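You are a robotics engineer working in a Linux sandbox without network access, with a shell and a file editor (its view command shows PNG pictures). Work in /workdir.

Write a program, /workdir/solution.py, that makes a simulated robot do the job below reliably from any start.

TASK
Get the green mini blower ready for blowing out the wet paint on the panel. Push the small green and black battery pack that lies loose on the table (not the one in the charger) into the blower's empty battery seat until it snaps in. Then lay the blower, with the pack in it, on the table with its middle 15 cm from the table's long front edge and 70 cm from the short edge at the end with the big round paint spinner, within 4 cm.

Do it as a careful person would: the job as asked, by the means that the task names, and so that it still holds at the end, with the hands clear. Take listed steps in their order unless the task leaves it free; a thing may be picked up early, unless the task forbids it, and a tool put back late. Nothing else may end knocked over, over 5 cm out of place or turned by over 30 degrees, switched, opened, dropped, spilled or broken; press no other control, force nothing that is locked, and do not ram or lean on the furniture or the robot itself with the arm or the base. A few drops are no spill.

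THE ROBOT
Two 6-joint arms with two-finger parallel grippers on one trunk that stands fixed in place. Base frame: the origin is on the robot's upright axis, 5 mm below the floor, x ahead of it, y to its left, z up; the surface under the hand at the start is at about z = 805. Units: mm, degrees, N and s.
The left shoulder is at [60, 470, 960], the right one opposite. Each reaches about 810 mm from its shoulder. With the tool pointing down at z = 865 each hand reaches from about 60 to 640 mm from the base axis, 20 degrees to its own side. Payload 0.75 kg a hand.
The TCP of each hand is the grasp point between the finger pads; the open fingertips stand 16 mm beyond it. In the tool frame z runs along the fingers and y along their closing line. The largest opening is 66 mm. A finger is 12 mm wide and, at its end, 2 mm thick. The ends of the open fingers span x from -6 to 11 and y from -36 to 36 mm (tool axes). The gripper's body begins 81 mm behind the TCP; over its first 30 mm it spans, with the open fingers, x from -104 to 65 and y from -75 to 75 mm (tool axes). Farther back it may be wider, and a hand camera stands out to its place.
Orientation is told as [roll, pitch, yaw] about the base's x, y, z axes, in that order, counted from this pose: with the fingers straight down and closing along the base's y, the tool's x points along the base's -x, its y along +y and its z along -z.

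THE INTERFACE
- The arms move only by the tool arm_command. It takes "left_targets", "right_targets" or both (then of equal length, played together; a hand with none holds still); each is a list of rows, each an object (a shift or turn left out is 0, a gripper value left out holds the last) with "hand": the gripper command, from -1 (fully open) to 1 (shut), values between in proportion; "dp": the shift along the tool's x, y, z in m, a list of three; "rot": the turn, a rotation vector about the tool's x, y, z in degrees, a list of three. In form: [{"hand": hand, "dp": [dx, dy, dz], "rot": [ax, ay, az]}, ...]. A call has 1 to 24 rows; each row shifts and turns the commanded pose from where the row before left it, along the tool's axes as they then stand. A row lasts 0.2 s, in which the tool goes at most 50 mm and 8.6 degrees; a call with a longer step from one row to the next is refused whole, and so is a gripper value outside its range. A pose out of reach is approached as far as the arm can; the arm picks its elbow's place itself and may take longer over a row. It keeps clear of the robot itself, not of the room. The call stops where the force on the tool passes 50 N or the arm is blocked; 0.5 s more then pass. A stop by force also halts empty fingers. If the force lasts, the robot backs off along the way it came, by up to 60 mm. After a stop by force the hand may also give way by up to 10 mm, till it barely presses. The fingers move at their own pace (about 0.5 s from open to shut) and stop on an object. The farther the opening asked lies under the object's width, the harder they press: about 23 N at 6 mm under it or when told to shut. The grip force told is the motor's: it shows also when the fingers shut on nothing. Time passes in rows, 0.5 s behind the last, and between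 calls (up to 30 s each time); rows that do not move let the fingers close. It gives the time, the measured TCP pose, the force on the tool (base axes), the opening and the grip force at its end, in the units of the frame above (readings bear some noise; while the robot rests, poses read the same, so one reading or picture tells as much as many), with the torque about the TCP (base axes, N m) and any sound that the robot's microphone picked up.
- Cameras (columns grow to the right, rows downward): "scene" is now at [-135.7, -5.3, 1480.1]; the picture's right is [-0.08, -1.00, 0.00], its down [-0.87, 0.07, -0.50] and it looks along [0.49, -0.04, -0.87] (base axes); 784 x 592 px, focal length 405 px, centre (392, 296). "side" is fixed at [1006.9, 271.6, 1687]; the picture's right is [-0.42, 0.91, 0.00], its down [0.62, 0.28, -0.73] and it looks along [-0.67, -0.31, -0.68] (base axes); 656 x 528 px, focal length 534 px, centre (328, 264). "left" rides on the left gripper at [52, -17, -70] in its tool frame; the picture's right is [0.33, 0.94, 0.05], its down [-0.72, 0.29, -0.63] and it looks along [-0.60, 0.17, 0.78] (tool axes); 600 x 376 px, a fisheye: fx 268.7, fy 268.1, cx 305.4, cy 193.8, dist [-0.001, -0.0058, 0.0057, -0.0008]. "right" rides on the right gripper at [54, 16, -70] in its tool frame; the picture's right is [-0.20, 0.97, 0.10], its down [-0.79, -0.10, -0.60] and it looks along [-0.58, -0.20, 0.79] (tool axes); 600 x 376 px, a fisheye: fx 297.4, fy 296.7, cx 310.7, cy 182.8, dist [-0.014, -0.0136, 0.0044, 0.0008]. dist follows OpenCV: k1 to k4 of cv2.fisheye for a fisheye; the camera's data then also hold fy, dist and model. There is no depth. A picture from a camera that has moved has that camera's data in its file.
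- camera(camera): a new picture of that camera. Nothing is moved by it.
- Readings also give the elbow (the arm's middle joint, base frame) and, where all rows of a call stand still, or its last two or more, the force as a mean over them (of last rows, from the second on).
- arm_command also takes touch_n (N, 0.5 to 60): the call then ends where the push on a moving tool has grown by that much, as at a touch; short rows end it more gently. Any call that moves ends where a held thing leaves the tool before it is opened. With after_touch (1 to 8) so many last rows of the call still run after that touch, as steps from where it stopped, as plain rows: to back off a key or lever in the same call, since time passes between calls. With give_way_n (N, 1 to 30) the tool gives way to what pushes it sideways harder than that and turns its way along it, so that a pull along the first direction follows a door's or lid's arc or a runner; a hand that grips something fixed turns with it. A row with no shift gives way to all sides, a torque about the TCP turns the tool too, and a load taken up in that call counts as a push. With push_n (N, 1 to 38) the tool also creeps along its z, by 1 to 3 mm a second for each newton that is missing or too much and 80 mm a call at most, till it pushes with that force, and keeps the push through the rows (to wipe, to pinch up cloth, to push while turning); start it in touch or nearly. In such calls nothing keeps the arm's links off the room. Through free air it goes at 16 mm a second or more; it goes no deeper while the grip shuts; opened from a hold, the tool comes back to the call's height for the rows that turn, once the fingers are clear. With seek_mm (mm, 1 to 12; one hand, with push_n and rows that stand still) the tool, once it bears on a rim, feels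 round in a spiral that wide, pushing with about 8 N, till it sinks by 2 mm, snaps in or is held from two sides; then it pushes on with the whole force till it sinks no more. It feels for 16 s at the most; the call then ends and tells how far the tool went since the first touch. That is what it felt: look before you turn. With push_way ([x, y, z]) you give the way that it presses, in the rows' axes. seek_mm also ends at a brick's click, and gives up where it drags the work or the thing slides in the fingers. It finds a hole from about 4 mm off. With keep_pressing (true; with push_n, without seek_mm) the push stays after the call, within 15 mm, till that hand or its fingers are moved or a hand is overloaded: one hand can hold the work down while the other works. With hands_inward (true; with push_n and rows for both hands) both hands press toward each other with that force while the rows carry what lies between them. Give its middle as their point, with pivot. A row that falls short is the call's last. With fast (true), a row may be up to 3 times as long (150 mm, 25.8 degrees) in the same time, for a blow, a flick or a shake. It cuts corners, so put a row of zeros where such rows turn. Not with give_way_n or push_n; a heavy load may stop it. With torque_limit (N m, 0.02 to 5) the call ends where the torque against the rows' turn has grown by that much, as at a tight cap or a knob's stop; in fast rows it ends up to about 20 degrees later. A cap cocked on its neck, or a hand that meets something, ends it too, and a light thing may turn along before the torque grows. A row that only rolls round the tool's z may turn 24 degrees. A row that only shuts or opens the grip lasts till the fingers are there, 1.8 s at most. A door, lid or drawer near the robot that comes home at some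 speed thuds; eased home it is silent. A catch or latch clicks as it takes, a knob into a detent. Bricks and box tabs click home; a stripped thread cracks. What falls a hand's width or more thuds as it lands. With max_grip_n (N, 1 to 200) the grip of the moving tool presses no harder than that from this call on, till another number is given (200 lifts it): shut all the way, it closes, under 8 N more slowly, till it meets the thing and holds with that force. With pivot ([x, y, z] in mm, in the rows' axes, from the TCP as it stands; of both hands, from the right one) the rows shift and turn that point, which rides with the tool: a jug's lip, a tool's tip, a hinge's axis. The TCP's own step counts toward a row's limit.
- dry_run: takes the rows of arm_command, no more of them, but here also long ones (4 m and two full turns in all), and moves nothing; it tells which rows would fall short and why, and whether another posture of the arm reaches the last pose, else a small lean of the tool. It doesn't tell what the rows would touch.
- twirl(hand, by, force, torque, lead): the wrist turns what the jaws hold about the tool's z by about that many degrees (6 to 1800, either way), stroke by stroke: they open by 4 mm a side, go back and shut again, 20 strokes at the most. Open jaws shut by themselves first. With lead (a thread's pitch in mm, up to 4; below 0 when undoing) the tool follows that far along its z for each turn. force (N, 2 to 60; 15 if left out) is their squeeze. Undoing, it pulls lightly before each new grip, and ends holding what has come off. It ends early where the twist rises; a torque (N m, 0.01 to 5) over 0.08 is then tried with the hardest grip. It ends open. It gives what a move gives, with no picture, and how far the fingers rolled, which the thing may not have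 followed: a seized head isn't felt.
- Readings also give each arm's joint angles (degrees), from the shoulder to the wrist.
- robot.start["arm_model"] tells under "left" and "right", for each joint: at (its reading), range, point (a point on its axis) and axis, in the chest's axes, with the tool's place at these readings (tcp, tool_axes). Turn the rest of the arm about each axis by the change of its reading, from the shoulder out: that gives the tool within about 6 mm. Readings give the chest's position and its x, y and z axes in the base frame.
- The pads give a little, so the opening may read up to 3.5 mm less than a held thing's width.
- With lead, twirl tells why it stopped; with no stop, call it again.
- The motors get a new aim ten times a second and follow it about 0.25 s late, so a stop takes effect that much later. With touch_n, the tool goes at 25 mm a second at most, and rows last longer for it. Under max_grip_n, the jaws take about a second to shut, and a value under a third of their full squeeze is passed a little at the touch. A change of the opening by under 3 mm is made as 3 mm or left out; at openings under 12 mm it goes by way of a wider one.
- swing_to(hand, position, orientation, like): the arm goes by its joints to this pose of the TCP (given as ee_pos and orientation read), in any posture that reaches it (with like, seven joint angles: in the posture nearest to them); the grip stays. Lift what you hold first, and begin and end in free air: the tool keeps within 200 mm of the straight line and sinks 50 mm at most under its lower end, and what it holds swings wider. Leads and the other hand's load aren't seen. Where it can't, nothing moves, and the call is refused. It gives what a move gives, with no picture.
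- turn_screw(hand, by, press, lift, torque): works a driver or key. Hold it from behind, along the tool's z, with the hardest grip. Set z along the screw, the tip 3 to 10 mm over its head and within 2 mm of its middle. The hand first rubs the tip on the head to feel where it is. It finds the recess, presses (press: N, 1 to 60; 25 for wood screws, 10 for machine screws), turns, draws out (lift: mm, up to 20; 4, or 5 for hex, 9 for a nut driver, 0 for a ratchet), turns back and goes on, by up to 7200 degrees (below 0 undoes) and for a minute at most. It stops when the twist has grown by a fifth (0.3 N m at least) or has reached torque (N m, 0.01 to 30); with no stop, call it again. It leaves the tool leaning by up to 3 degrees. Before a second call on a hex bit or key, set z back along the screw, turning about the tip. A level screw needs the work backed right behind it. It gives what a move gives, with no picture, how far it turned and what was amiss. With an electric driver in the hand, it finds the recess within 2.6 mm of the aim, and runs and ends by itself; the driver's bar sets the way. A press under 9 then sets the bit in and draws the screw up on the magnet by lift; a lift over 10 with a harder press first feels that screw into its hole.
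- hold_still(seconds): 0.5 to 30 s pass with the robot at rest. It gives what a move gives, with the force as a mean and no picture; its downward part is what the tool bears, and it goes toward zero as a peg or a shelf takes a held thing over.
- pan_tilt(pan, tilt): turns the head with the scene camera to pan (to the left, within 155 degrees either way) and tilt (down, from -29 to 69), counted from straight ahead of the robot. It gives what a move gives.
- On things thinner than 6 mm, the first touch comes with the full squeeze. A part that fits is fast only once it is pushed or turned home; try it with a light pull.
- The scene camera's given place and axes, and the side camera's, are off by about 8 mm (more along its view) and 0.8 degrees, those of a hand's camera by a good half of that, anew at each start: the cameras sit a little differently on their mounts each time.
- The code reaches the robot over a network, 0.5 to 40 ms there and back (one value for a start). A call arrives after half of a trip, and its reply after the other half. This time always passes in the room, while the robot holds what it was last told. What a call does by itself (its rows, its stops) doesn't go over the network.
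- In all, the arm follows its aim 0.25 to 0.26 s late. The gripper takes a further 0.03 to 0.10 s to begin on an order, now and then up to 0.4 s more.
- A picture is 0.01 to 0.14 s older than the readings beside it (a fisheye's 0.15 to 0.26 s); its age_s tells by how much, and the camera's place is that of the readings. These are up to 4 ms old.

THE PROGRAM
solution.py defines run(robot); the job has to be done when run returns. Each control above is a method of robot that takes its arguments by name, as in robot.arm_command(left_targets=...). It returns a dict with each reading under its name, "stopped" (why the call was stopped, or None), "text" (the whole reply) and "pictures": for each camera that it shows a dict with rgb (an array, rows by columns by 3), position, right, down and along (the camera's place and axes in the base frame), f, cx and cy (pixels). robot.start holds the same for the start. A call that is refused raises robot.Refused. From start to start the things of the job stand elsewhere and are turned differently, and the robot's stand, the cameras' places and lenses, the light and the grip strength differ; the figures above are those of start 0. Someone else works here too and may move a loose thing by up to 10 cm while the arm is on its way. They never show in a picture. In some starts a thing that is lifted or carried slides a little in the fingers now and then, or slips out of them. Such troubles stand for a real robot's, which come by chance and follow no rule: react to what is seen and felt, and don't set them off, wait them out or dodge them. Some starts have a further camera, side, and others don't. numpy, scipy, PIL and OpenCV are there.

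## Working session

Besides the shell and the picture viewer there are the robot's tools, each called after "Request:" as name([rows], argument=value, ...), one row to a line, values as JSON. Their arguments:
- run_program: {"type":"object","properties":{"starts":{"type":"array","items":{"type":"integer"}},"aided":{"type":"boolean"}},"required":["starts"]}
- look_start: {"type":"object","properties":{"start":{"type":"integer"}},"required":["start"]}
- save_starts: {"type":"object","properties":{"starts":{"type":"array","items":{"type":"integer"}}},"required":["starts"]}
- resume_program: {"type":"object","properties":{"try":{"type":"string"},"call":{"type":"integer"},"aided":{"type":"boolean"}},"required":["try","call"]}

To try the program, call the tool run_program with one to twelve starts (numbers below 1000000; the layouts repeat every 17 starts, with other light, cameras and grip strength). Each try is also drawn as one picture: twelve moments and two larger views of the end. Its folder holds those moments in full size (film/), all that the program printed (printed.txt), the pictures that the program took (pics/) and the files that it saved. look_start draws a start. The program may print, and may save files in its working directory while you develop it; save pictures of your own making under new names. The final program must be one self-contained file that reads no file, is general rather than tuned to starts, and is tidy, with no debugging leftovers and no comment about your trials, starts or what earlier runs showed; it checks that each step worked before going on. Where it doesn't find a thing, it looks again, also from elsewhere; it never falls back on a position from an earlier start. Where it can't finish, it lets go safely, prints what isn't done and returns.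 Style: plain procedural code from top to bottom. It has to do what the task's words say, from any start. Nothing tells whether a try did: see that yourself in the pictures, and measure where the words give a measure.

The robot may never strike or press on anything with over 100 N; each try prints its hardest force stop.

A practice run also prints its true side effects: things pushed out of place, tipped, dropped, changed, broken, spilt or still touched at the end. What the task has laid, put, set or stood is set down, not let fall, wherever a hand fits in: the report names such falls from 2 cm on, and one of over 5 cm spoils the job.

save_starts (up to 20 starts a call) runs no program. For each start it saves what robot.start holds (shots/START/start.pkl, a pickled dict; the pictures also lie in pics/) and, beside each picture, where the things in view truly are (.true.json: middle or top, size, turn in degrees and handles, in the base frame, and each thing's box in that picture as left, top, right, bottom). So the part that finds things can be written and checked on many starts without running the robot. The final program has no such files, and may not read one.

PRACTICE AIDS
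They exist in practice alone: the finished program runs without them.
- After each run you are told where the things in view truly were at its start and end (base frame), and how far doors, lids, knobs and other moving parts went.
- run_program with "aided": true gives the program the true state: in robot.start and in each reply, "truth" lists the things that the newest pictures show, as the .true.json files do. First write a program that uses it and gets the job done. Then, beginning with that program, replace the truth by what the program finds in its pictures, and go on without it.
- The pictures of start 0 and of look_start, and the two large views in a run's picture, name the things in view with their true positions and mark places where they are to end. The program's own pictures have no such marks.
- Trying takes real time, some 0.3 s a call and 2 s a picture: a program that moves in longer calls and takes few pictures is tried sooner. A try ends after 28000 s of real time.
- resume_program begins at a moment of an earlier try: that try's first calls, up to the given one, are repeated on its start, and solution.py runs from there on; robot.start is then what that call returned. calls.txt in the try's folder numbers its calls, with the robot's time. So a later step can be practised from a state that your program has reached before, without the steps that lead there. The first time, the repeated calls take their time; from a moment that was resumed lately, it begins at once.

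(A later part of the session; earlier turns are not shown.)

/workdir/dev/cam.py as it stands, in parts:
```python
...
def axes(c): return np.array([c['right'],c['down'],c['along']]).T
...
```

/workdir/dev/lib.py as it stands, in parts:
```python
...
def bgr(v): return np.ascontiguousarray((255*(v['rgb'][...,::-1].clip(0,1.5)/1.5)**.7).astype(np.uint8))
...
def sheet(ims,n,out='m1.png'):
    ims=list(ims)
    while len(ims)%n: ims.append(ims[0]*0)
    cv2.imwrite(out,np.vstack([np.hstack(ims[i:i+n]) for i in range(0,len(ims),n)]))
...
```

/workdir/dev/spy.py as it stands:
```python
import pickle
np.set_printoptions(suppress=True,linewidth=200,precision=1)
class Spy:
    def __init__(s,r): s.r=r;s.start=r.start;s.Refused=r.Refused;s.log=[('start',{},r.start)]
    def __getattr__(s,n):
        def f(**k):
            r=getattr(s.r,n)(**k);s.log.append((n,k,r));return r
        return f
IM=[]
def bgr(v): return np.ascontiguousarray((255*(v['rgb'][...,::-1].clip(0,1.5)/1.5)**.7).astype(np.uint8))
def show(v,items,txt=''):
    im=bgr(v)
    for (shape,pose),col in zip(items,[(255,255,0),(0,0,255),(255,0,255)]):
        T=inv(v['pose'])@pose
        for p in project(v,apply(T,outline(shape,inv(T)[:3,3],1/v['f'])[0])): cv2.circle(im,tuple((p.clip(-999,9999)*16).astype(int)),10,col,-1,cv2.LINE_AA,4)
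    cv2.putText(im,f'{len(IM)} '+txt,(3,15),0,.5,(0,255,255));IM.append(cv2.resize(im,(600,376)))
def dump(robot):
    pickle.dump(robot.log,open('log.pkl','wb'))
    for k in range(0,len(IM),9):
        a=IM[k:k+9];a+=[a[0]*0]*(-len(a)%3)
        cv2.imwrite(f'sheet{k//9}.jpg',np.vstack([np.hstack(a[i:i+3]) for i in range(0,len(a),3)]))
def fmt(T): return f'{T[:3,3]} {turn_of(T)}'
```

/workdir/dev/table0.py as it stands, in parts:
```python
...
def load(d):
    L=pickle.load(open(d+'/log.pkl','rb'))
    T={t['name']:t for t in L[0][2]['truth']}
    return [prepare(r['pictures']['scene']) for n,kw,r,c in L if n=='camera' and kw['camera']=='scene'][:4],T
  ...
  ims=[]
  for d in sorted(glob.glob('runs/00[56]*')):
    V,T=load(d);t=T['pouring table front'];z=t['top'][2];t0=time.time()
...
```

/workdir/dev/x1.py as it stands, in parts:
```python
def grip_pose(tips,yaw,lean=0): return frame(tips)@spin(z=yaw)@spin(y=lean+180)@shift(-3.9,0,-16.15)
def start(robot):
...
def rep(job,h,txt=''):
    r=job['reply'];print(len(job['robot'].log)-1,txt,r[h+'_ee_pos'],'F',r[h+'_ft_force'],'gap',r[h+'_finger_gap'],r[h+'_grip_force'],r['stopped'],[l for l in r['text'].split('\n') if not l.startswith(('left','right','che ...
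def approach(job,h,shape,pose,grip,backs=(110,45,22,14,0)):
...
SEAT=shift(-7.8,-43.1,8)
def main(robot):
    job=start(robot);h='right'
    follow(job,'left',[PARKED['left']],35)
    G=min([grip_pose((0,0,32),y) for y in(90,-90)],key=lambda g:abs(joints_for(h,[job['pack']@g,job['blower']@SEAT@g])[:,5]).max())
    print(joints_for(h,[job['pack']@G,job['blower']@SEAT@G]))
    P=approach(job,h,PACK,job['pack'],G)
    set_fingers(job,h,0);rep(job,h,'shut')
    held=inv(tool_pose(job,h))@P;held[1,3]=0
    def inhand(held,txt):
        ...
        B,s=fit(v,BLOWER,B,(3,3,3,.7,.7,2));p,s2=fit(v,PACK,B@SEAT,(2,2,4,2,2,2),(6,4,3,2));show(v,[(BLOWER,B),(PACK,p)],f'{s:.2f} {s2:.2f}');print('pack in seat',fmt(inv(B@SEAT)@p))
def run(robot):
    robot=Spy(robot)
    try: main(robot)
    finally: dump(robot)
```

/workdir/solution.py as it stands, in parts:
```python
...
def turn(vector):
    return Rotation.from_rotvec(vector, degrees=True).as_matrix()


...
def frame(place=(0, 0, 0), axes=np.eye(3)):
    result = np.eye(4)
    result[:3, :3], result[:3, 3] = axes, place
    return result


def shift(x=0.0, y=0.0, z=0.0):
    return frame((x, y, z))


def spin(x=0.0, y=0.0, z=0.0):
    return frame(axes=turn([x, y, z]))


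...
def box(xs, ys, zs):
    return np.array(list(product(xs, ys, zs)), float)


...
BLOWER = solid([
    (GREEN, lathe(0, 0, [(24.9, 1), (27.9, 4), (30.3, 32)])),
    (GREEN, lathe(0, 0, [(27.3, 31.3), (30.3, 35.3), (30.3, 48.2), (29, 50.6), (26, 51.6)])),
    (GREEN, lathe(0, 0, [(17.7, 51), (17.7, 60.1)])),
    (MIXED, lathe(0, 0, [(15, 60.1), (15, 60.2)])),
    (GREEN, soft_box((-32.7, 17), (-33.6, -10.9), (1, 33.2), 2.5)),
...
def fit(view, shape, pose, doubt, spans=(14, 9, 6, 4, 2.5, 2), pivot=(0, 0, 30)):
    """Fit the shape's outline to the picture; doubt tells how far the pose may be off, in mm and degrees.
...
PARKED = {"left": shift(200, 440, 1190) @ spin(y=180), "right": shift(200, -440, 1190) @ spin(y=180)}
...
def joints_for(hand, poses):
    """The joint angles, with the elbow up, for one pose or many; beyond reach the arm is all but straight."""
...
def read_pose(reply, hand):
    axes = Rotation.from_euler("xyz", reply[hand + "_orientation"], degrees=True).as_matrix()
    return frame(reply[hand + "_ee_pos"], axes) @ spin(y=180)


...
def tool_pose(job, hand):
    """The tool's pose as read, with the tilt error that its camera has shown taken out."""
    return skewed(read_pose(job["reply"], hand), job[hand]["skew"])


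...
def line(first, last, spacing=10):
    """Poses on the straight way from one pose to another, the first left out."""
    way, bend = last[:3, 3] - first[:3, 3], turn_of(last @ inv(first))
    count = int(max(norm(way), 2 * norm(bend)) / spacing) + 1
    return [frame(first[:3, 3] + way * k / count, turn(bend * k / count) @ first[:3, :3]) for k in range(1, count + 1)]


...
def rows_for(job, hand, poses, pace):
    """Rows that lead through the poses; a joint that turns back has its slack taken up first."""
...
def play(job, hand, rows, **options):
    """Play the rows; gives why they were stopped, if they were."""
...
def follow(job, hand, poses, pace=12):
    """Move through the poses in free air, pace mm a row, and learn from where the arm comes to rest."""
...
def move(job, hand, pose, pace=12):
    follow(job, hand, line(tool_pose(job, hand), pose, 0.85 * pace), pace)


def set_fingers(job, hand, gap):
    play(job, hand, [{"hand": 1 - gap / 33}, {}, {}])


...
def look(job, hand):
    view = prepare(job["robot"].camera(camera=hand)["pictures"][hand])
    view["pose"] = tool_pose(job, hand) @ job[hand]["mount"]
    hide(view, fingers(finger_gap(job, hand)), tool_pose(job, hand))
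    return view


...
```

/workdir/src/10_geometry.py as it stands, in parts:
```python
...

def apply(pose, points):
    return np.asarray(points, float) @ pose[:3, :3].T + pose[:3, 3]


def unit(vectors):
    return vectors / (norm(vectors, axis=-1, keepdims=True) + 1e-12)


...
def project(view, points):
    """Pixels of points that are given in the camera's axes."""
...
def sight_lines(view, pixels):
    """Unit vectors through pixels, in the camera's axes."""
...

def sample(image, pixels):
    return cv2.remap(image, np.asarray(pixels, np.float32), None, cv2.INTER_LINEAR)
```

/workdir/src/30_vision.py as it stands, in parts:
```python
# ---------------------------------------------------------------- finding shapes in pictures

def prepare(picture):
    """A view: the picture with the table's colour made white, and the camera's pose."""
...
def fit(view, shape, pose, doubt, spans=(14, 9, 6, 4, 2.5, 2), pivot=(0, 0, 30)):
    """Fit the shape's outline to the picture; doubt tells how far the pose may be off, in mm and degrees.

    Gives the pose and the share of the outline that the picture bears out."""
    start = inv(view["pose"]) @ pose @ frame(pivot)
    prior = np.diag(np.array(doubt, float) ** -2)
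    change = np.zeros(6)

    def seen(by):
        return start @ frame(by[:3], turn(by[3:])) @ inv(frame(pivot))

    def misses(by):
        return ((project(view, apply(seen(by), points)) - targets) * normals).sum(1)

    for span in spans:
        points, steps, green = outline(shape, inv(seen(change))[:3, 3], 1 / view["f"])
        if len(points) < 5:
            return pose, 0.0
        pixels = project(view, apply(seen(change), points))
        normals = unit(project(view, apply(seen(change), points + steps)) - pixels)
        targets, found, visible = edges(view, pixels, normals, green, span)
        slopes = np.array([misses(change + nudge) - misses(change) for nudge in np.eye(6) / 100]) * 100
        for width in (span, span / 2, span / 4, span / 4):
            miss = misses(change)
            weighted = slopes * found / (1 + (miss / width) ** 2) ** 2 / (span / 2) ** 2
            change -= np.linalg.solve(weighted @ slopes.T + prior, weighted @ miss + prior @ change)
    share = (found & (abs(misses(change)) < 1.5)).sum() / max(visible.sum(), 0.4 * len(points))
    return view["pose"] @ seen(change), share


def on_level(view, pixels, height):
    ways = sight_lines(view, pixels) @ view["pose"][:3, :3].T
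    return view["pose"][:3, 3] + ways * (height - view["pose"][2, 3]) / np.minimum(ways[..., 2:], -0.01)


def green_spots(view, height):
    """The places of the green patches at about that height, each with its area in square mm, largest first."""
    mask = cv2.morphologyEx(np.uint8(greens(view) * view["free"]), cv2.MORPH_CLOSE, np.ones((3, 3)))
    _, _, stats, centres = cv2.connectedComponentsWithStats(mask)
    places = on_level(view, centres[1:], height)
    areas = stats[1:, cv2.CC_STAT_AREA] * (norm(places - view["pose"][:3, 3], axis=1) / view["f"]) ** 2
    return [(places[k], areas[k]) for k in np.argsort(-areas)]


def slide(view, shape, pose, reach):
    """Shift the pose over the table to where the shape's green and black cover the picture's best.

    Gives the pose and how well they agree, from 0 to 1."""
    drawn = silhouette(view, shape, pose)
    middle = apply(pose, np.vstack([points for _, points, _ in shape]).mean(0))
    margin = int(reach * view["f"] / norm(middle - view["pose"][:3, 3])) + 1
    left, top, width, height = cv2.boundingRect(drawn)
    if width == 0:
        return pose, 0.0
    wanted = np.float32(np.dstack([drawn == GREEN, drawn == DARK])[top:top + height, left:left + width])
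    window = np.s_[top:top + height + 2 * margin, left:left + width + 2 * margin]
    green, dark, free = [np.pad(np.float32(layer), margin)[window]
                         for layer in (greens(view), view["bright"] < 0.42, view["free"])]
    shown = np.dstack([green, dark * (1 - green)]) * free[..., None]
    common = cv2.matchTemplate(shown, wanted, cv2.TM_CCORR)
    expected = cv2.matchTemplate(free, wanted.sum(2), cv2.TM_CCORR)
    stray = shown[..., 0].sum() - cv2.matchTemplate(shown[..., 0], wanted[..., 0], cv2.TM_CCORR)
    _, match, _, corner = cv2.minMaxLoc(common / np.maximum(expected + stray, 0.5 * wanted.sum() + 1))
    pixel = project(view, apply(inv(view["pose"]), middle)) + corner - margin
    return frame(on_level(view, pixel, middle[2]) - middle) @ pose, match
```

```bash
cd /workdir && python3 - <<'EOF'
s=open('dev/x1.py').read()
a=s[:s.index('def main(robot)')];b=s[s.index('def run(robot)'):]
open('dev/xa.py','w').write(a+b)
open('dev/x2.py','w').write('''
def tr(job,n='mini blower'):
    return [(t['centre'],t['yaw'],t['tilt'],t['foot_top_z']) for t in job['robot'].log[-1][2]['truth'] if t['name']==n]
def main(robot):
    job=start(robot);h='right'
    follow(job,'left',[PARKED['left']],35)
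    G=min([grip_pose((0,0,52.5),y) for y in(35,-145)],key=lambda g:abs(joints_for(h,job['blower']@g)[5]))
    B=approach(job,h,BLOWER,job['blower'],G,(100,45,16))
    set_fingers(job,h,46);move(job,h,B@G,5);rep(job,h,'down');print(fmt(inv(B@G)@tool_pose(job,h)))
    v=look(job,h);show(v,[(BLOWER,B)]);print(tr(job))
    set_fingers(job,h,0);rep(job,h,'shut')
    held=inv(tool_pose(job,h))@B
    def inhand(held,txt):
        rep(job,h,txt)
        v=look(job,h);p,s=fit(v,BLOWER,tool_pose(job,h)@held,(3,3,3,6,6,3),pivot=(0,0,55));held=inv(tool_pose(job,h))@p
        print(txt,'%.2f'%s,'in hand',fmt(shift(z=-55)@G@held@shift(z=55)),tr(job));show(v,[(BLOWER,p)]);return held
    held=inhand(held,'shut')
    move(job,h,shift(z=22)@tool_pose(job,h),6);held=inhand(held,'up')
    move(job,h,shift(-50,20)@tool_pose(job,h)@spin(z=60));held=inhand(held,'moved')
    move(job,h,shift(z=-4)@tool_pose(job,h),4);rep(job,h)
    T=tool_pose(job,h);play(job,h,rows_for(job,h,line(T,shift(z=-28)@T,1.6),2.5),touch_n=4);held=inhand(held,'down')
    set_fingers(job,h,46);move(job,h,shift(z=40)@tool_pose(job,h));v=look(job,h);show(v,[]);print(tr(job))
''')
EOF
cat src/*.py dev/spy.py dev/xa.py dev/x2.py > solution.py
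cat > dev/t2.py <<'EOF'
exec(open('dev/lib.py').read())
for s,a,b in((17,31,47),(7,30,46)):
    L=pickle.load(open(f'runs/008_start{s}/log.pkl','rb'));c=read_pose(L[0][2],'right')
    for i,(n,k,r) in enumerate(L):
        for row in k.get('right_targets',[]): c=c@frame(np.array(row.get('dp',[0,0,0]))*1000,turn(row.get('rot',[0,0,0])))
        if a<=i<b and i%2: print(i,joints_for('right',c)-joints_for('right',read_pose(r,'right')),r['right_ft_force'])
EOF
python3 dev/t2.py
```

```text
31 [ 0.12  0.52  1.06 -0.2  -0.74  0.32] [3.8, 3.1, 11.7]
33 [ 0.11  0.78  0.65 -0.16 -0.19  0.21] [3.9, 2.7, 7.6]
35 [ 0.12  0.74  0.98 -0.17 -0.58  0.22] [0.9, -0.3, 10.0]
37 [ 0.13  1.08  0.98 -0.14 -0.72  0.22] [4.7, 5.1, 14.7]
39 [ 0.1   1.03  0.86 -0.12 -0.35  0.2 ] [3.2, 2.6, 11.7]
41 [ 0.1   0.99  1.02 -0.13 -0.57  0.2 ] [4.4, 4.9, 12.7]
43 [ 0.1   1.38  1.08 -0.11 -0.83  0.19] [7.8, 7.8, 18.2]
45 [ 0.09  1.73  1.21 -0.06 -0.91  0.16] [0.7, 0.3, 18.8]
31 [ 0.21 -0.02  1.14 -0.24 -0.69 -0.04] [7.3, 7.0, 7.4]
33 [ 0.23  0.15  1.15 -0.21 -0.73 -0.03] [1.7, 2.2, 6.0]
35 [ 0.2   0.15  1.68 -0.06 -1.29  0.08] [3.4, 3.2, 10.2]
37 [ 0.21  0.45  1.81  0.21 -1.41  0.03] [13.0, 12.8, 17.8]
39 [ 0.23  0.88  1.74  0.28 -1.34  0.01] [12.5, 10.8, 20.5]
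41 [ 0.28  1.33  1.66  0.27 -1.35  0.04] [6.1, 4.1, 19.4]
43 [ 0.34  1.58  1.96  0.23 -1.68  0.07] [9.4, 7.9, 24.9]
45 [ 0.35  1.9   2.11  0.28 -1.88  0.04] [9.7, 7.9, 27.3]
```

Request:
run_program(starts=[17,7], aided=true)

```text
start 17: the program ran to its end; ended at 33 s after 24 calls; force stops 0; side effects: none; picture: runs/009_start17/film.png
truly, at the start (base frame, mm): mini blower middle [357.0, -77.0, 835.0], turned 133.0 degrees; pouring table front top [369.0, -52.0, 805.0], turned -86.0 degrees; blower switch middle [344.0, -126.0, 859.0], turned to 8.0 degrees (shut 8.0, open -8.0); blower impeller middle [375.0, -102.0, 860.0], turned to -0.0 degrees (shut 0.0, open 360.0); battery pack middle [403.0, -230.0, 826.0], turned -60.0 degrees; bottle cap middle [569.0, 365.0, 982.0], turned -114.0 degrees; pouring medium bottle middle [569.0, 365.0, 896.0], turned -114.0 degrees
truly, at the end (base frame, mm): mini blower middle [422.0, -126.0, 835.0], turned 122.0 degrees; pouring table front top [369.0, -52.0, 805.0], turned -86.0 degrees; blower switch middle [400.0, -171.0, 859.0], turned to 8.0 degrees (shut 8.0, open -8.0); blower impeller middle [435.0, -154.0, 860.0], turned to -0.0 degrees (shut 0.0, open 360.0); battery pack middle [403.0, -230.0, 826.0], turned -60.0 degrees; crimson paint pot middle [627.0, -363.0, 829.0], turned -26.0 degrees; crimson paint lid middle [627.0, -363.0, 810.0], turned -26.0 degrees; wet painted panel middle [740.0, 25.0, 822.0], turned -103.0 degrees; bottle cap middle [569.0, 365.0, 982.0], turned -114.0 degrees
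truly, parts that move: blower switch turns from 8 (shut) to -8 (open) degrees: 8 at the start, 8 to 8 on the way, 8 at the end; blower impeller turns from 0 (shut) to 360 (open) degrees: -0 at the start, -0 to -0 on the way, -0 at the end
left 1.0
right 0.9420289855072463
100 move err [-1.1  0.4 -1.1] [ 0.1 -0.2 -0.1] | 0.96 [ 377.  -108.6  803.1] [  0.    0.  130.6] skew [ 1.2 -1.9  0. ] | err [ 2.6  6.4 -3. ] [-1.5 -1.7 -2.5]
45 move err [-0.2  0.7 -0.9] [-0.4 -0.   0. ] | 0.03 [ 380.  -107.2  803.6] [  0.    0.  129.6] skew [ 1.2 -1.9  0. ] | err [ 2.4 -1.3 -0.3] [-0.4 -0.  -0.9]
16 move err [-0.1  1.   0.3] [-0.2 -0.   0.1] | 0.04 [ 380.7 -107.3  804. ] [  0.    0.  129.9] skew [ 1.2 -1.9  0. ] | err [0.6 0.9 0.7] [-0.2 -0.   0.4]
11 down [384.3, -107.5, 873.5] F [1.8, 3.8, 5.4] gap 46.1 0.1 None []
[ 0.4  0.8 -0.8] [-0.   0.1  0.1]
[([411.0, -123.0, 835.0], 133.0, 0, [805.0, 866.0])]
13 shut [384.7, -108.2, 871.3] F [-0.1, 1.3, 3.6] gap 0.0 15.1 None []
13 shut [384.7, -108.2, 871.3] F [-0.1, 1.3, 3.6] gap 0.0 15.1 None []
shut 0.04 in hand [0.  0.  1.4] [-0.3  0.2  0.5] [([411.0, -123.0, 835.0], 133.0, 0, [805.0, 866.0])]
15 up [384.2, -109.3, 893.0] F [-1.6, 0.1, -7.5] gap 0.0 15.3 None []
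up 0.05 in hand [ 0.7 -0.   0.7] [-0.9 -0.5  1. ] [([411.0, -123.0, 835.0], 133.0, 0, [805.0, 866.0])]
17 moved [335.4, -89.2, 893.7] F [11.2, 15.5, -1.4] gap 0.0 15.7 None []
moved 0.02 in hand [ 0.1 -1.7  0.7] [-0.5 -0.8  1.8] [([411.0, -123.0, 835.0], 133.0, 0, [805.0, 866.0])]
19  [335.1, -89.2, 889.7] F [2.1, 2.1, 6.3] gap 0.0 15.4 None []
20 down [334.4, -89.6, 860.2] F [1.2, 3.4, -1.8] gap 0.0 15.1 stopped in row 19 (right hand): the force on the tool changed by as much as was asked; the commanded pose now lies on the row's line, as far along as the tool got ["stopped in row 19 (right hand): the force on the tool changed by as much as was asked; the commanded pose now lies on the row's line, as far along as the tool got"]
down 0.01 in hand [0.3 0.7 1.3] [0.9 0.3 0.5] [([412.0, -123.0, 835.0], 134.0, 3, [800.0, 870.0])]
[([422.0, -126.0, 835.0], 122.0, 0, [805.0, 866.0])]

start 7: the program ran to its end; ended at 34 s after 24 calls; force stops 0; side effects: none; picture: runs/009_start7/film.png
truly, at the start (base frame, mm): mini blower middle [382.0, -12.0, 836.0], turned 83.0 degrees; pouring table front top [378.0, -91.0, 806.0], turned -93.0 degrees; blower switch middle [335.0, -33.0, 860.0], turned to 8.0 degrees (shut 8.0, open -8.0); blower impeller middle [374.0, -42.0, 861.0], turned to -0.0 degrees (shut 0.0, open 360.0); battery pack middle [391.0, -282.0, 827.0], turned -140.0 degrees; bottle cap middle [630.0, 234.0, 988.0], turned -1.0 degrees; washing-up liquid bottle middle [630.0, 234.0, 900.0], turned -1.0 degrees; crimson paint pot middle [591.0, -435.0, 830.0], turned -33.0 degrees; crimson paint lid middle [591.0, -435.0, 811.0], turned -33.0 degrees; wet painted panel middle [727.0, -11.0, 823.0], turned -53.0 degrees
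truly, at the end (base frame, mm): mini blower middle [346.0, -15.0, 836.0], turned 23.0 degrees; pouring table front top [378.0, -91.0, 806.0], turned -93.0 degrees; blower impeller middle [316.0, -24.0, 861.0], turned to -0.0 degrees (shut 0.0, open 360.0); blower switch middle [305.0, 14.0, 860.0], turned to 8.0 degrees (shut 8.0, open -8.0); battery pack middle [391.0, -282.0, 827.0], turned -140.0 degrees; washing-up liquid bottle middle [630.0, 234.0, 900.0], turned -1.0 degrees; bottle cap middle [630.0, 234.0, 988.0], turned -1.0 degrees; wet painted panel middle [727.0, -11.0, 823.0], turned -53.0 degrees
truly, parts that move: blower switch turns from 8 (shut) to -8 (open) degrees: 8 at the start, 8 to 8 on the way, 8 at the end; blower impeller turns from 0 (shut) to 360 (open) degrees: -0 at the start, -0 to -0 on the way, -0 at the end
left 0.9930555555555556
right 0.940677966101695
100 move err [ 0.5 -2.   2. ] [ 0.3  0.3 -0. ] | 0.97 [372.2 -46.8 806.2] [ 0.   0.  83.8] skew [-1.2 -3.1  0. ] | err [-2.9 -6.3  2.3] [2.5 2.8 0.8]
45 move err [-0.1 -0.7 -1.1] [0.2 0.2 0. ] | 0.98 [373.1 -46.  807.6] [ 0.   0.  83.3] skew [-1.  -3.3 -0. ] | err [0.2 0.5 0.2] [ 0.4  0.2 -0.4]
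16 move err [ 0.2 -0.6 -0.6] [ 0.2 -0.  -0.1] | 0.98 [372.7 -45.9 807.7] [ 0.   0.  83.1] skew [-1.  -3.4 -0. ] | err [ 0.5 -0.9 -0.5] [ 0.3 -0.  -0.4]
11 down [370.8, -42.1, 877.1] F [3.2, 2.3, 5.8] gap 46.0 0.1 None []
[-0.3 -0.1 -0.8] [-0.   0.2 -0.1]
[([382.0, -12.0, 836.0], 83.0, 0, [806.0, 867.0])]
13 shut [371.0, -42.0, 877.5] F [1.7, 3.1, 7.7] gap 34.7 23.4 None []
13 shut [371.0, -42.0, 877.5] F [1.7, 3.1, 7.7] gap 34.7 23.4 None []
shut 0.97 in hand [-0.4 -0.4 -1.2] [ 0.1 -0.  -0.1] [([381.0, -12.0, 836.0], 83.0, 0, [806.0, 867.0])]
15 up [369.0, -43.2, 897.2] F [-1.6, -2.8, -9.9] gap 34.7 24.4 None []
up 0.96 in hand [-0.4 -0.3 -1.3] [ 0.1 -0.1 -0.1] [([379.0, -14.0, 855.0], 83.0, 1, [823.0, 887.0])]
17 moved [318.9, -24.1, 894.8] F [14.1, 22.6, -1.1] gap 34.7 24.1 None []
moved 0.97 in hand [-0.4 -0.3 -1.3] [ 0.2 -0.1 -0.1] [([347.0, -16.0, 853.0], 23.0, 0, [822.0, 884.0])]
19  [317.7, -23.5, 891.5] F [3.9, 5.9, 5.7] gap 34.7 24.0 None []
20 down [317.8, -23.4, 878.1] F [-2.7, -3.6, -1.1] gap 34.7 24.2 stopped in row 13 (right hand): the force on the tool changed by as much as was asked; the commanded pose now lies on the row's line, as far along as the tool got ["stopped in row 13 (right hand): the force on the tool changed by as much as was asked; the commanded pose now lies on the row's line, as far along as the tool got"]
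down 0.96 in hand [-0.4 -0.4 -1.3] [ 0.2 -0.1 -0.1] [([346.0, -15.0, 836.0], 23.0, 0, [805.0, 868.0])]
[([346.0, -15.0, 836.0], 23.0, 0, [806.0, 867.0])]
```

```bash
cd /workdir && cat > src/45_table.py <<'EOF'
# ---------------------------------------------------------------- finding the table with the head

def head_view(job, pan, tilt):
    job["robot"].pan_tilt(pan=pan, tilt=tilt)
    job["robot"].hold_still(seconds=0.5)
    view = prepare(job["robot"].camera(camera="scene")["pictures"]["scene"])
    return dict(view, pose=view["pose"] @ job["head mount"])


def grid(xs, ys, z=0.0):
    return np.stack(np.meshgrid(xs, ys, [z], indexing="ij"), axis=-1)[:, :, 0]


def plan_view(view, points):
    """The logarithm of the colour at these points; not a number outside the picture."""
    pixels = project(view, apply(inv(view["pose"]), points))
    return np.where(sample(view["free"], pixels)[..., None] > 0.99, np.log(sample(view["rgb"], pixels) + 0.15), np.nan)


def common_spots(first, second, points, reach):
    """Patches of the table's top that both views show, each in its own camera's axes."""
    plans = [plan_view(view, points) for view in (first, second)]
    lit = (np.minimum(*plans).mean(2) > np.log(0.5))
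    plans = [cv2.GaussianBlur(plan, None, 1) - cv2.GaussianBlur(plan, None, 6) for plan in np.nan_to_num(plans)]
    pairs = []
    for row, column in product(range(30, len(points) - 30, 16), range(30, len(points[0]) - 30, 16)):
        patch, around = [np.s_[row - half:row + half + 1, column - half:column + half + 1] for half in (14, 14 + reach)]
        if lit[patch].all():
            likeness = cv2.matchTemplate(plans[1][around], plans[0][patch], cv2.TM_CCOEFF_NORMED)
            _, best, _, peak = cv2.minMaxLoc(cv2.resize(likeness, None, fx=9, fy=9, interpolation=cv2.INTER_LANCZOS4))
            offset = (np.array(peak) - 4) / 9 - reach
            if best > 0.6 and abs(offset).max() < reach - 0.5:
                pairs.append([points[row, column], sample(points, [[offset + [column, row]]])[0, 0]])
    pairs = np.reshape(pairs, (-1, 2, 3))
    return apply(inv(first["pose"]), pairs[:, 0]), apply(inv(second["pose"]), pairs[:, 1])


def head_mount(views, height):
    """How the head's camera sits off its given place: the error that makes all views of the table agree."""
    points = grid(np.arange(150, 1000, 2.5), np.arange(-800, 950, 2.5), height)
    error = np.zeros(6)

    def misses(by):
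        found = []
        for (first, second), (here, there) in zip(combinations(views, 2), spots):
            one, other = [view["pose"] @ nudge(by) for view in (first, second)]
            found.append(1000 * (unit(apply(inv(other), on_level(one, here, height))) - unit(there)).ravel())
        found = np.concatenate(found)
        return np.append(found / (1 + found ** 2) ** 0.4, by / [6, 6, 9, 0.8, 0.8, 0.8])

    for reach in (14, 3):
        mended = [dict(view, pose=view["pose"] @ nudge(error)) for view in views]
        spots = [common_spots(first, second, points, reach) for first, second in combinations(mended, 2)]
        error = least_squares(misses, error).x
    return nudge(error)


def edge_strength(views, points):
    """For each row of points: how much the colour changes across it over most of its length."""
    changes = np.hstack([plan[4:] - plan[:-4] for plan in (plan_view(view, points) for view in views)])
    changes = np.ma.median(np.ma.masked_invalid(changes), axis=1).filled(0) * (np.isfinite(changes).sum(1) > 20)
    return np.pad(norm(changes, axis=1), 2)


EOF
python3 - <<'EOF'
s=open('/workdir/src/30_vision.py').read()
s=s.replace('''def on_level(view, pixels, height):
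    ways = sight_lines(view, pixels) @ view["pose"][:3, :3].T
    return view["pose"][:3, 3] + ways * (height - view["pose"][2, 3]) / np.minimum(ways[..., 2:], -0.01)


''','')
s=s.replace('on_level(view, centres[1:], height)','on_level(view["pose"], sight_lines(view, centres[1:]), height)')
s=s.replace('on_level(view, pixel, middle[2])','on_level(view["pose"], sight_lines(view, pixel), middle[2])')
s=s.replace('start @ frame(by[:3], turn(by[3:])) @','start @ nudge(by) @').replace('misses(change + nudge) - misses(change) for nudge in','misses(change + step) - misses(change) for step in')
open('/workdir/src/30_vision.py','w').write(s)
s=open('/workdir/src/10_geometry.py').read()
s=s.replace('''def apply(''','''def nudge(by):
    return frame(by[:3], turn(by[3:]))


def apply(''').replace('''def sample(''','''def on_level(camera, ways, height):
    """Where sight lines, given in the camera's axes, come down to that height."""
    ways = ways @ camera[:3, :3].T
    return camera[:3, 3] + ways * (height - camera[2, 3]) / np.minimum(ways[..., 2:], -0.01)


def sample(''')
open('/workdir/src/10_geometry.py','w').write(s)
EOF
cat > dev/t3.py <<'EOF'
exec(open('dev/lib.py').read())
from scipy.signal import find_peaks
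ims=[]
for d in sorted(glob.glob('runs/00[56]*')):
    L=pickle.load(open(d+'/log.pkl','rb'));T={t['name']:t for t in L[0][2]['truth']}
    V=[prepare(l[2]['pictures']['scene']) for l in L if l[0]=='camera' and l[1]['camera']=='scene'][:4]
    t=T['pouring table front'];F=shift(*t['top'])@spin(z=t['yaw']+90)@shift(-125.5,920.8);z=F[2,3]
    t0=time.time();E=head_mount(V,803);V=[dict(v,pose=v['pose']@E) for v in V];t1=time.time()
    xs=np.arange(120,600,2.);A=np.arange(-12,12.1,.25)
    S=np.array([edge_strength(V,apply(shift(z=z)@spin(z=a),grid(xs,np.arange(-500,700,20.)))) for a in A])
    m=S.max(0);pk=find_peaks(m,height=.06,prominence=.03)[0]
    print(d,'%.1f %.1f'%(t1-t0,time.time()-t1),'true',t['yaw']+90,round(-inv(F)[0,3]),[(int(xs[k]),float(A[S[:,k].argmax()]),round(float(m[k]),2)) for k in pk])
    ys=np.arange(-300,300,3.)
    m=edge_strength(V,apply(F,grid(np.arange(20,400,8.),ys)).swapaxes(0,1));pk=find_peaks(m,height=.03,prominence=.02)[0]
    print('     left',[(int(ys[k]),round(float(m[k]),2)) for k in pk])
    G=apply(F,grid(np.arange(450,-200,-3.),np.arange(300,-1500,-3.)))
    im=np.exp(np.nan_to_num(np.ma.masked_invalid([plan_view(v,G) for v in V]).mean(0).filled(-2)))-.15
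    ims.append(bgr({'rgb':im}));cv2.putText(ims[-1],d[5:],(400,15),0,.5,(0,255,255))
sheet(ims,3)
EOF
python3 dev/t3.py
```

```text
runs/005_start1 2.4 1.0 true -5.0 374 [(188, -1.0, 0.09), (342, -4.75, 0.17), (352, -4.75, 0.58), (364, -6.0, 0.31), (374, -4.75, 1.0)]
     left [(-294, 0.04), (-249, 0.04), (-42, 0.03), (0, 1.18), (15, 0.03)]
runs/005_start10 1.9 1.0 true -7.0 407 [(194, -0.75, 0.08), (384, -6.75, 0.71), (410, -6.75, 1.13)]
     left [(-291, 0.04), (-249, 0.03), (-45, 0.03), (0, 1.21), (273, 0.03)]
runs/005_start11 3.1 0.9 true -6.0 268 [(192, 0.0, 0.26), (254, -7.75, 0.34), (268, -6.25, 0.93), (522, -6.25, 0.23), (530, -6.5, 0.19), (582, -10.0, 0.06)]
     left [(-204, 0.03), (-129, 0.03), (-42, 0.04), (0, 0.97)]
runs/005_start13 2.9 1.0 true -1.0 237 [(224, -1.0, 0.41), (240, -1.0, 1.04), (492, -1.0, 0.3), (500, -1.0, 0.12), (586, -4.5, 0.08)]
     left [(-252, 0.06), (-30, 0.04), (0, 1.06), (291, 0.03)]
runs/005_start2 3.0 1.0 true 1.0 198 [(192, 0.5, 0.98), (200, 0.5, 2.3), (452, 0.75, 0.59), (490, 4.0, 0.07)]
     left [(-291, 0.05), (-252, 0.05), (-222, 0.03), (-195, 0.03), (-63, 0.03), (-3, 1.13), (21, 0.03), (114, 0.03), (291, 0.03)]
runs/005_start4 3.3 1.1 true 0.0 220 [(190, -0.25, 0.17), (206, -0.5, 0.53), (222, -0.5, 1.15), (474, -0.5, 0.42), (482, -0.5, 0.09), (510, 4.0, 0.09)]
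     left [(-291, 0.06), (-183, 0.03), (-60, 0.03), (-3, 0.93), (42, 0.04)]
runs/005_start8 2.6 1.0 true -2.0 249 [(196, 0.0, 0.2), (234, -2.0, 0.48), (252, -2.25, 0.92), (504, -2.25, 0.48), (512, -2.0, 0.12), (542, 2.25, 0.07)]
     left [(-261, 0.05), (-63, 0.04), (-3, 0.9)]
runs/005_start9 2.3 1.0 true 1.0 257 [(188, -0.5, 0.1), (194, 0.5, 0.1), (240, 1.0, 0.73), (258, 1.0, 0.87), (510, 1.0, 0.52), (518, 0.75, 0.12), (548, 5.25, 0.1), (570, 5.75, 0.1)]
     left [(-282, 0.05), (-270, 0.04), (-255, 0.04), (-3, 0.89), (9, 0.07)]
runs/006_start16 1.9 0.9 true 3.0 262 [(194, 0.0, 0.19), (246, 2.5, 0.55), (252, 1.25, 0.35), (264, 2.5, 0.74), (516, 2.5, 0.26), (524, 2.5, 0.19), (592, 11.25, 0.08)]
     left [(-282, 0.04), (-252, 0.04), (-54, 0.04), (-6, 0.13)]
runs/006_start3 1.6 1.0 true 6.0 298 [(196, 0.0, 0.15), (280, 5.75, 0.47), (298, 5.75, 0.8), (552, 5.75, 0.5), (592, 10.0, 0.09)]
     left [(-294, 0.04), (-255, 0.04), (0, 0.72)]
runs/006_start5 1.6 1.0 true 4.0 233 [(196, 0.5, 0.19), (222, 2.5, 0.54), (238, 4.0, 0.98), (488, 3.75, 0.28), (496, 4.25, 0.12), (562, 10.75, 0.07)]
     left [(-279, 0.03), (-231, 0.03), (-3, 0.72)]
runs/006_start6 1.7 0.9 true 4.0 246 [(188, -1.25, 0.09), (198, -1.25, 0.1), (230, 3.5, 0.5), (248, 3.75, 1.09), (500, 3.75, 0.41), (592, 3.0, 0.08)]
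     left [(-294, 0.04), (-252, 0.03), (-240, 0.04), (-129, 0.03), (0, 0.37), (51, 0.04)]
```

View /workdir/m1.png

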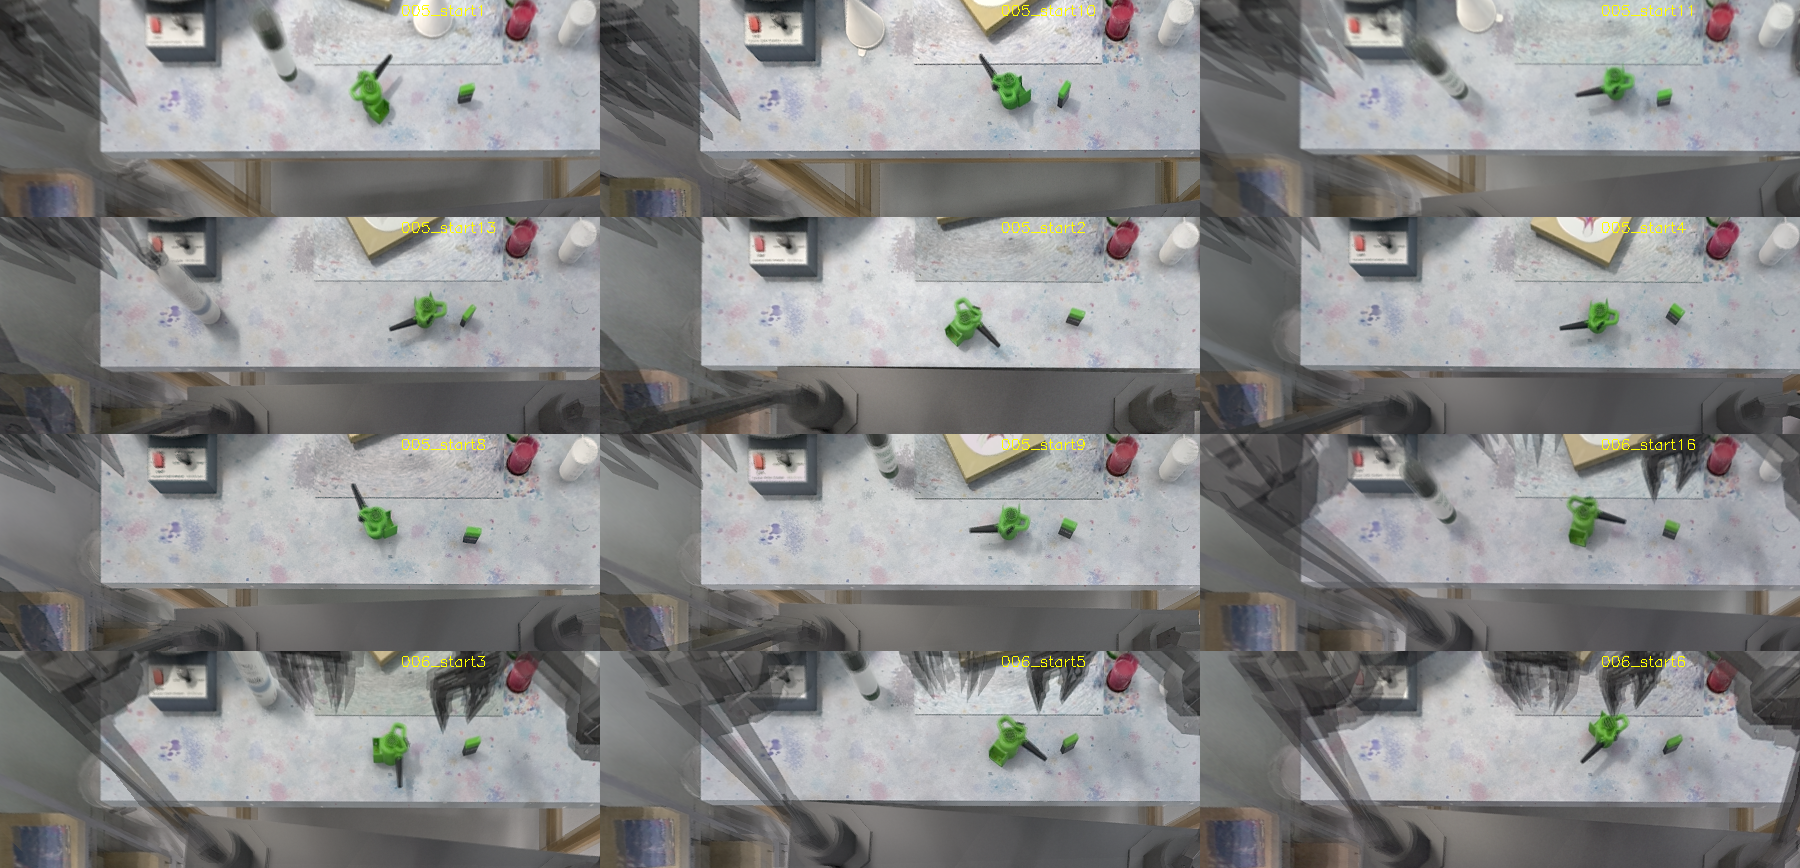

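```bash
cd /workdir && cat > dev/x3.py <<'EOF'
def main(robot):
    job=start(robot);h='left';z=job['table'][2,3]
    set_fingers(job,h,42)
    for yaw,lean in ((-90,0),(-90,-45),(-90,-55),(-90,-65),(90,0),(90,45),(90,55),(90,65)):
        follow(job,h,[grip_pose((350,170,z+100),yaw,lean)],30)
        move(job,h,grip_pose((350,170,z+(60 if abs(lean)>50 else 30)),yaw,lean))
        T=tool_pose(job,h);play(job,h,rows_for(job,h,line(T,shift(z=-75)@T,1.6),2.5),touch_n=4);rep(job,h)
        T=tool_pose(job,h);print('   ',lean,'tips',apply(T,box((-1.1,8.9),[0],[16.15]))[:,2].min()-z,np.degrees(np.arccos(-T[2,2])))
        show(look(job,h),[])
        move(job,h,shift(z=90)@T)
EOF
cat src/*.py dev/spy.py dev/xa.py dev/x3.py > solution.py; sed -i "s/,r\['stopped'\],\[l for l in.*$/,(r['stopped'] or '')[:70],r.get('heard',''))/" solution.py dev/xa.py
```

```text
(no output)
```

Request:
run_program(starts=[4], aided=true)

```text
start 4: the program ran to its end; ended at 111 s after 46 calls; force stops 0; side effects: none; picture: runs/010_start4/film.png
truly, at the start (base frame, mm): mini blower middle [347.0, -42.0, 837.0], turned 99.0 degrees; pouring table front top [346.0, -101.0, 807.0], turned -90.0 degrees; blower switch middle [308.0, -74.0, 861.0], turned to 8.0 degrees (shut 8.0, open -8.0); blower impeller middle [348.0, -72.0, 862.0], turned to -0.0 degrees (shut 0.0, open 360.0); battery pack middle [364.0, -295.0, 828.0], turned -128.0 degrees; crimson paint pot middle [577.0, -433.0, 831.0], turned -30.0 degrees; crimson paint lid middle [577.0, -433.0, 812.0], turned -30.0 degrees
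truly, at the end (base frame, mm): mini blower middle [347.0, -42.0, 837.0], turned 99.0 degrees; pouring table front top [346.0, -101.0, 807.0], turned -90.0 degrees; blower impeller middle [348.0, -72.0, 862.0], turned to -0.0 degrees (shut 0.0, open 360.0); battery pack middle [364.0, -295.0, 828.0], turned -128.0 degrees; blower switch middle [308.0, -74.0, 861.0], turned to 8.0 degrees (shut 8.0, open -8.0); spinner speed dial middle [542.0, 520.0, 862.0], turned to 0.0 degrees (shut 0.0, open 180.0); crimson paint pot middle [577.0, -433.0, 831.0], turned -30.0 degrees; wet painted panel middle [676.0, -45.0, 824.0], turned -116.0 degrees; crimson paint lid middle [577.0, -433.0, 812.0], turned -30.0 degrees
truly, parts that move: blower switch turns from 8 (shut) to -8 (open) degrees: 8 at the start, 8 to 8 on the way, 8 at the end; blower impeller turns from 0 (shut) to 360 (open) degrees: -0 at the start, -0 to -0 on the way, -0 at the end; spinner speed dial turns from 0 (shut) to 180 (open) degrees: 0 at the start, 0 to 0 on the way, 0 at the end
left 0.9435483870967742
right 1.0
6  [350.4, 164.1, 822.6] F [3.1, -3.7, 3.4] gap 41.4 0.0 stopped in row 23 (left hand): the force on the tool changed by as muc 
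    0 tips -0.5809684062687666 0.19999999999981224
11  [352.6, 177.4, 824.9] F [1.3, -2.2, -1.3] gap 42.2 0.8 stopped in row 24 (left hand): the force on the tool changed by as muc 
    -45 tips 0.2607078972702084 45.80212152150947
17  [347.4, 182.3, 838.2] F [1.8, -1.2, -1.6] gap 42.2 0.0 stopped in row 5 (left hand): the force on the tool changed by as much 
    -55 tips 14.618538937991843 54.80221609934846
22  [350.7, 183.4, 867.2] F [1.3, 0.4, 1.3] gap 42.2 0.1 stopped in row 17 (left hand): the force on the tool changed by as muc 
    -65 tips 45.28962744585681 64.900040878581
28  [347.5, 172.4, 822.4] F [-3.0, 2.9, -0.3] gap 41.8 0.0 stopped in row 23 (left hand): the force on the tool changed by as muc 
    0 tips -0.7518706655391725 0.14142132033507324
33  [348.3, 187.0, 838.8] F [4.2, -3.7, -2.4] gap 42.2 0.1 stopped in row 9 (left hand): the force on the tool changed by as much 
    45 tips 19.473375954668086 44.300357699559456
39  [346.7, 185.8, 836.9] F [-0.9, 0.2, 2.6] gap 42.2 0.1 stopped in row 3 (left hand): the force on the tool changed by as much 
    55 tips 19.757677080393705 55.09999999999998
44  [349.0, 186.3, 860.7] F [-0.2, 0.1, 2.8] gap 42.2 0.0 stopped in row 11 (left hand): the force on the tool changed by as muc 
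    65 tips 45.902782111215856 65.10101268300073
```

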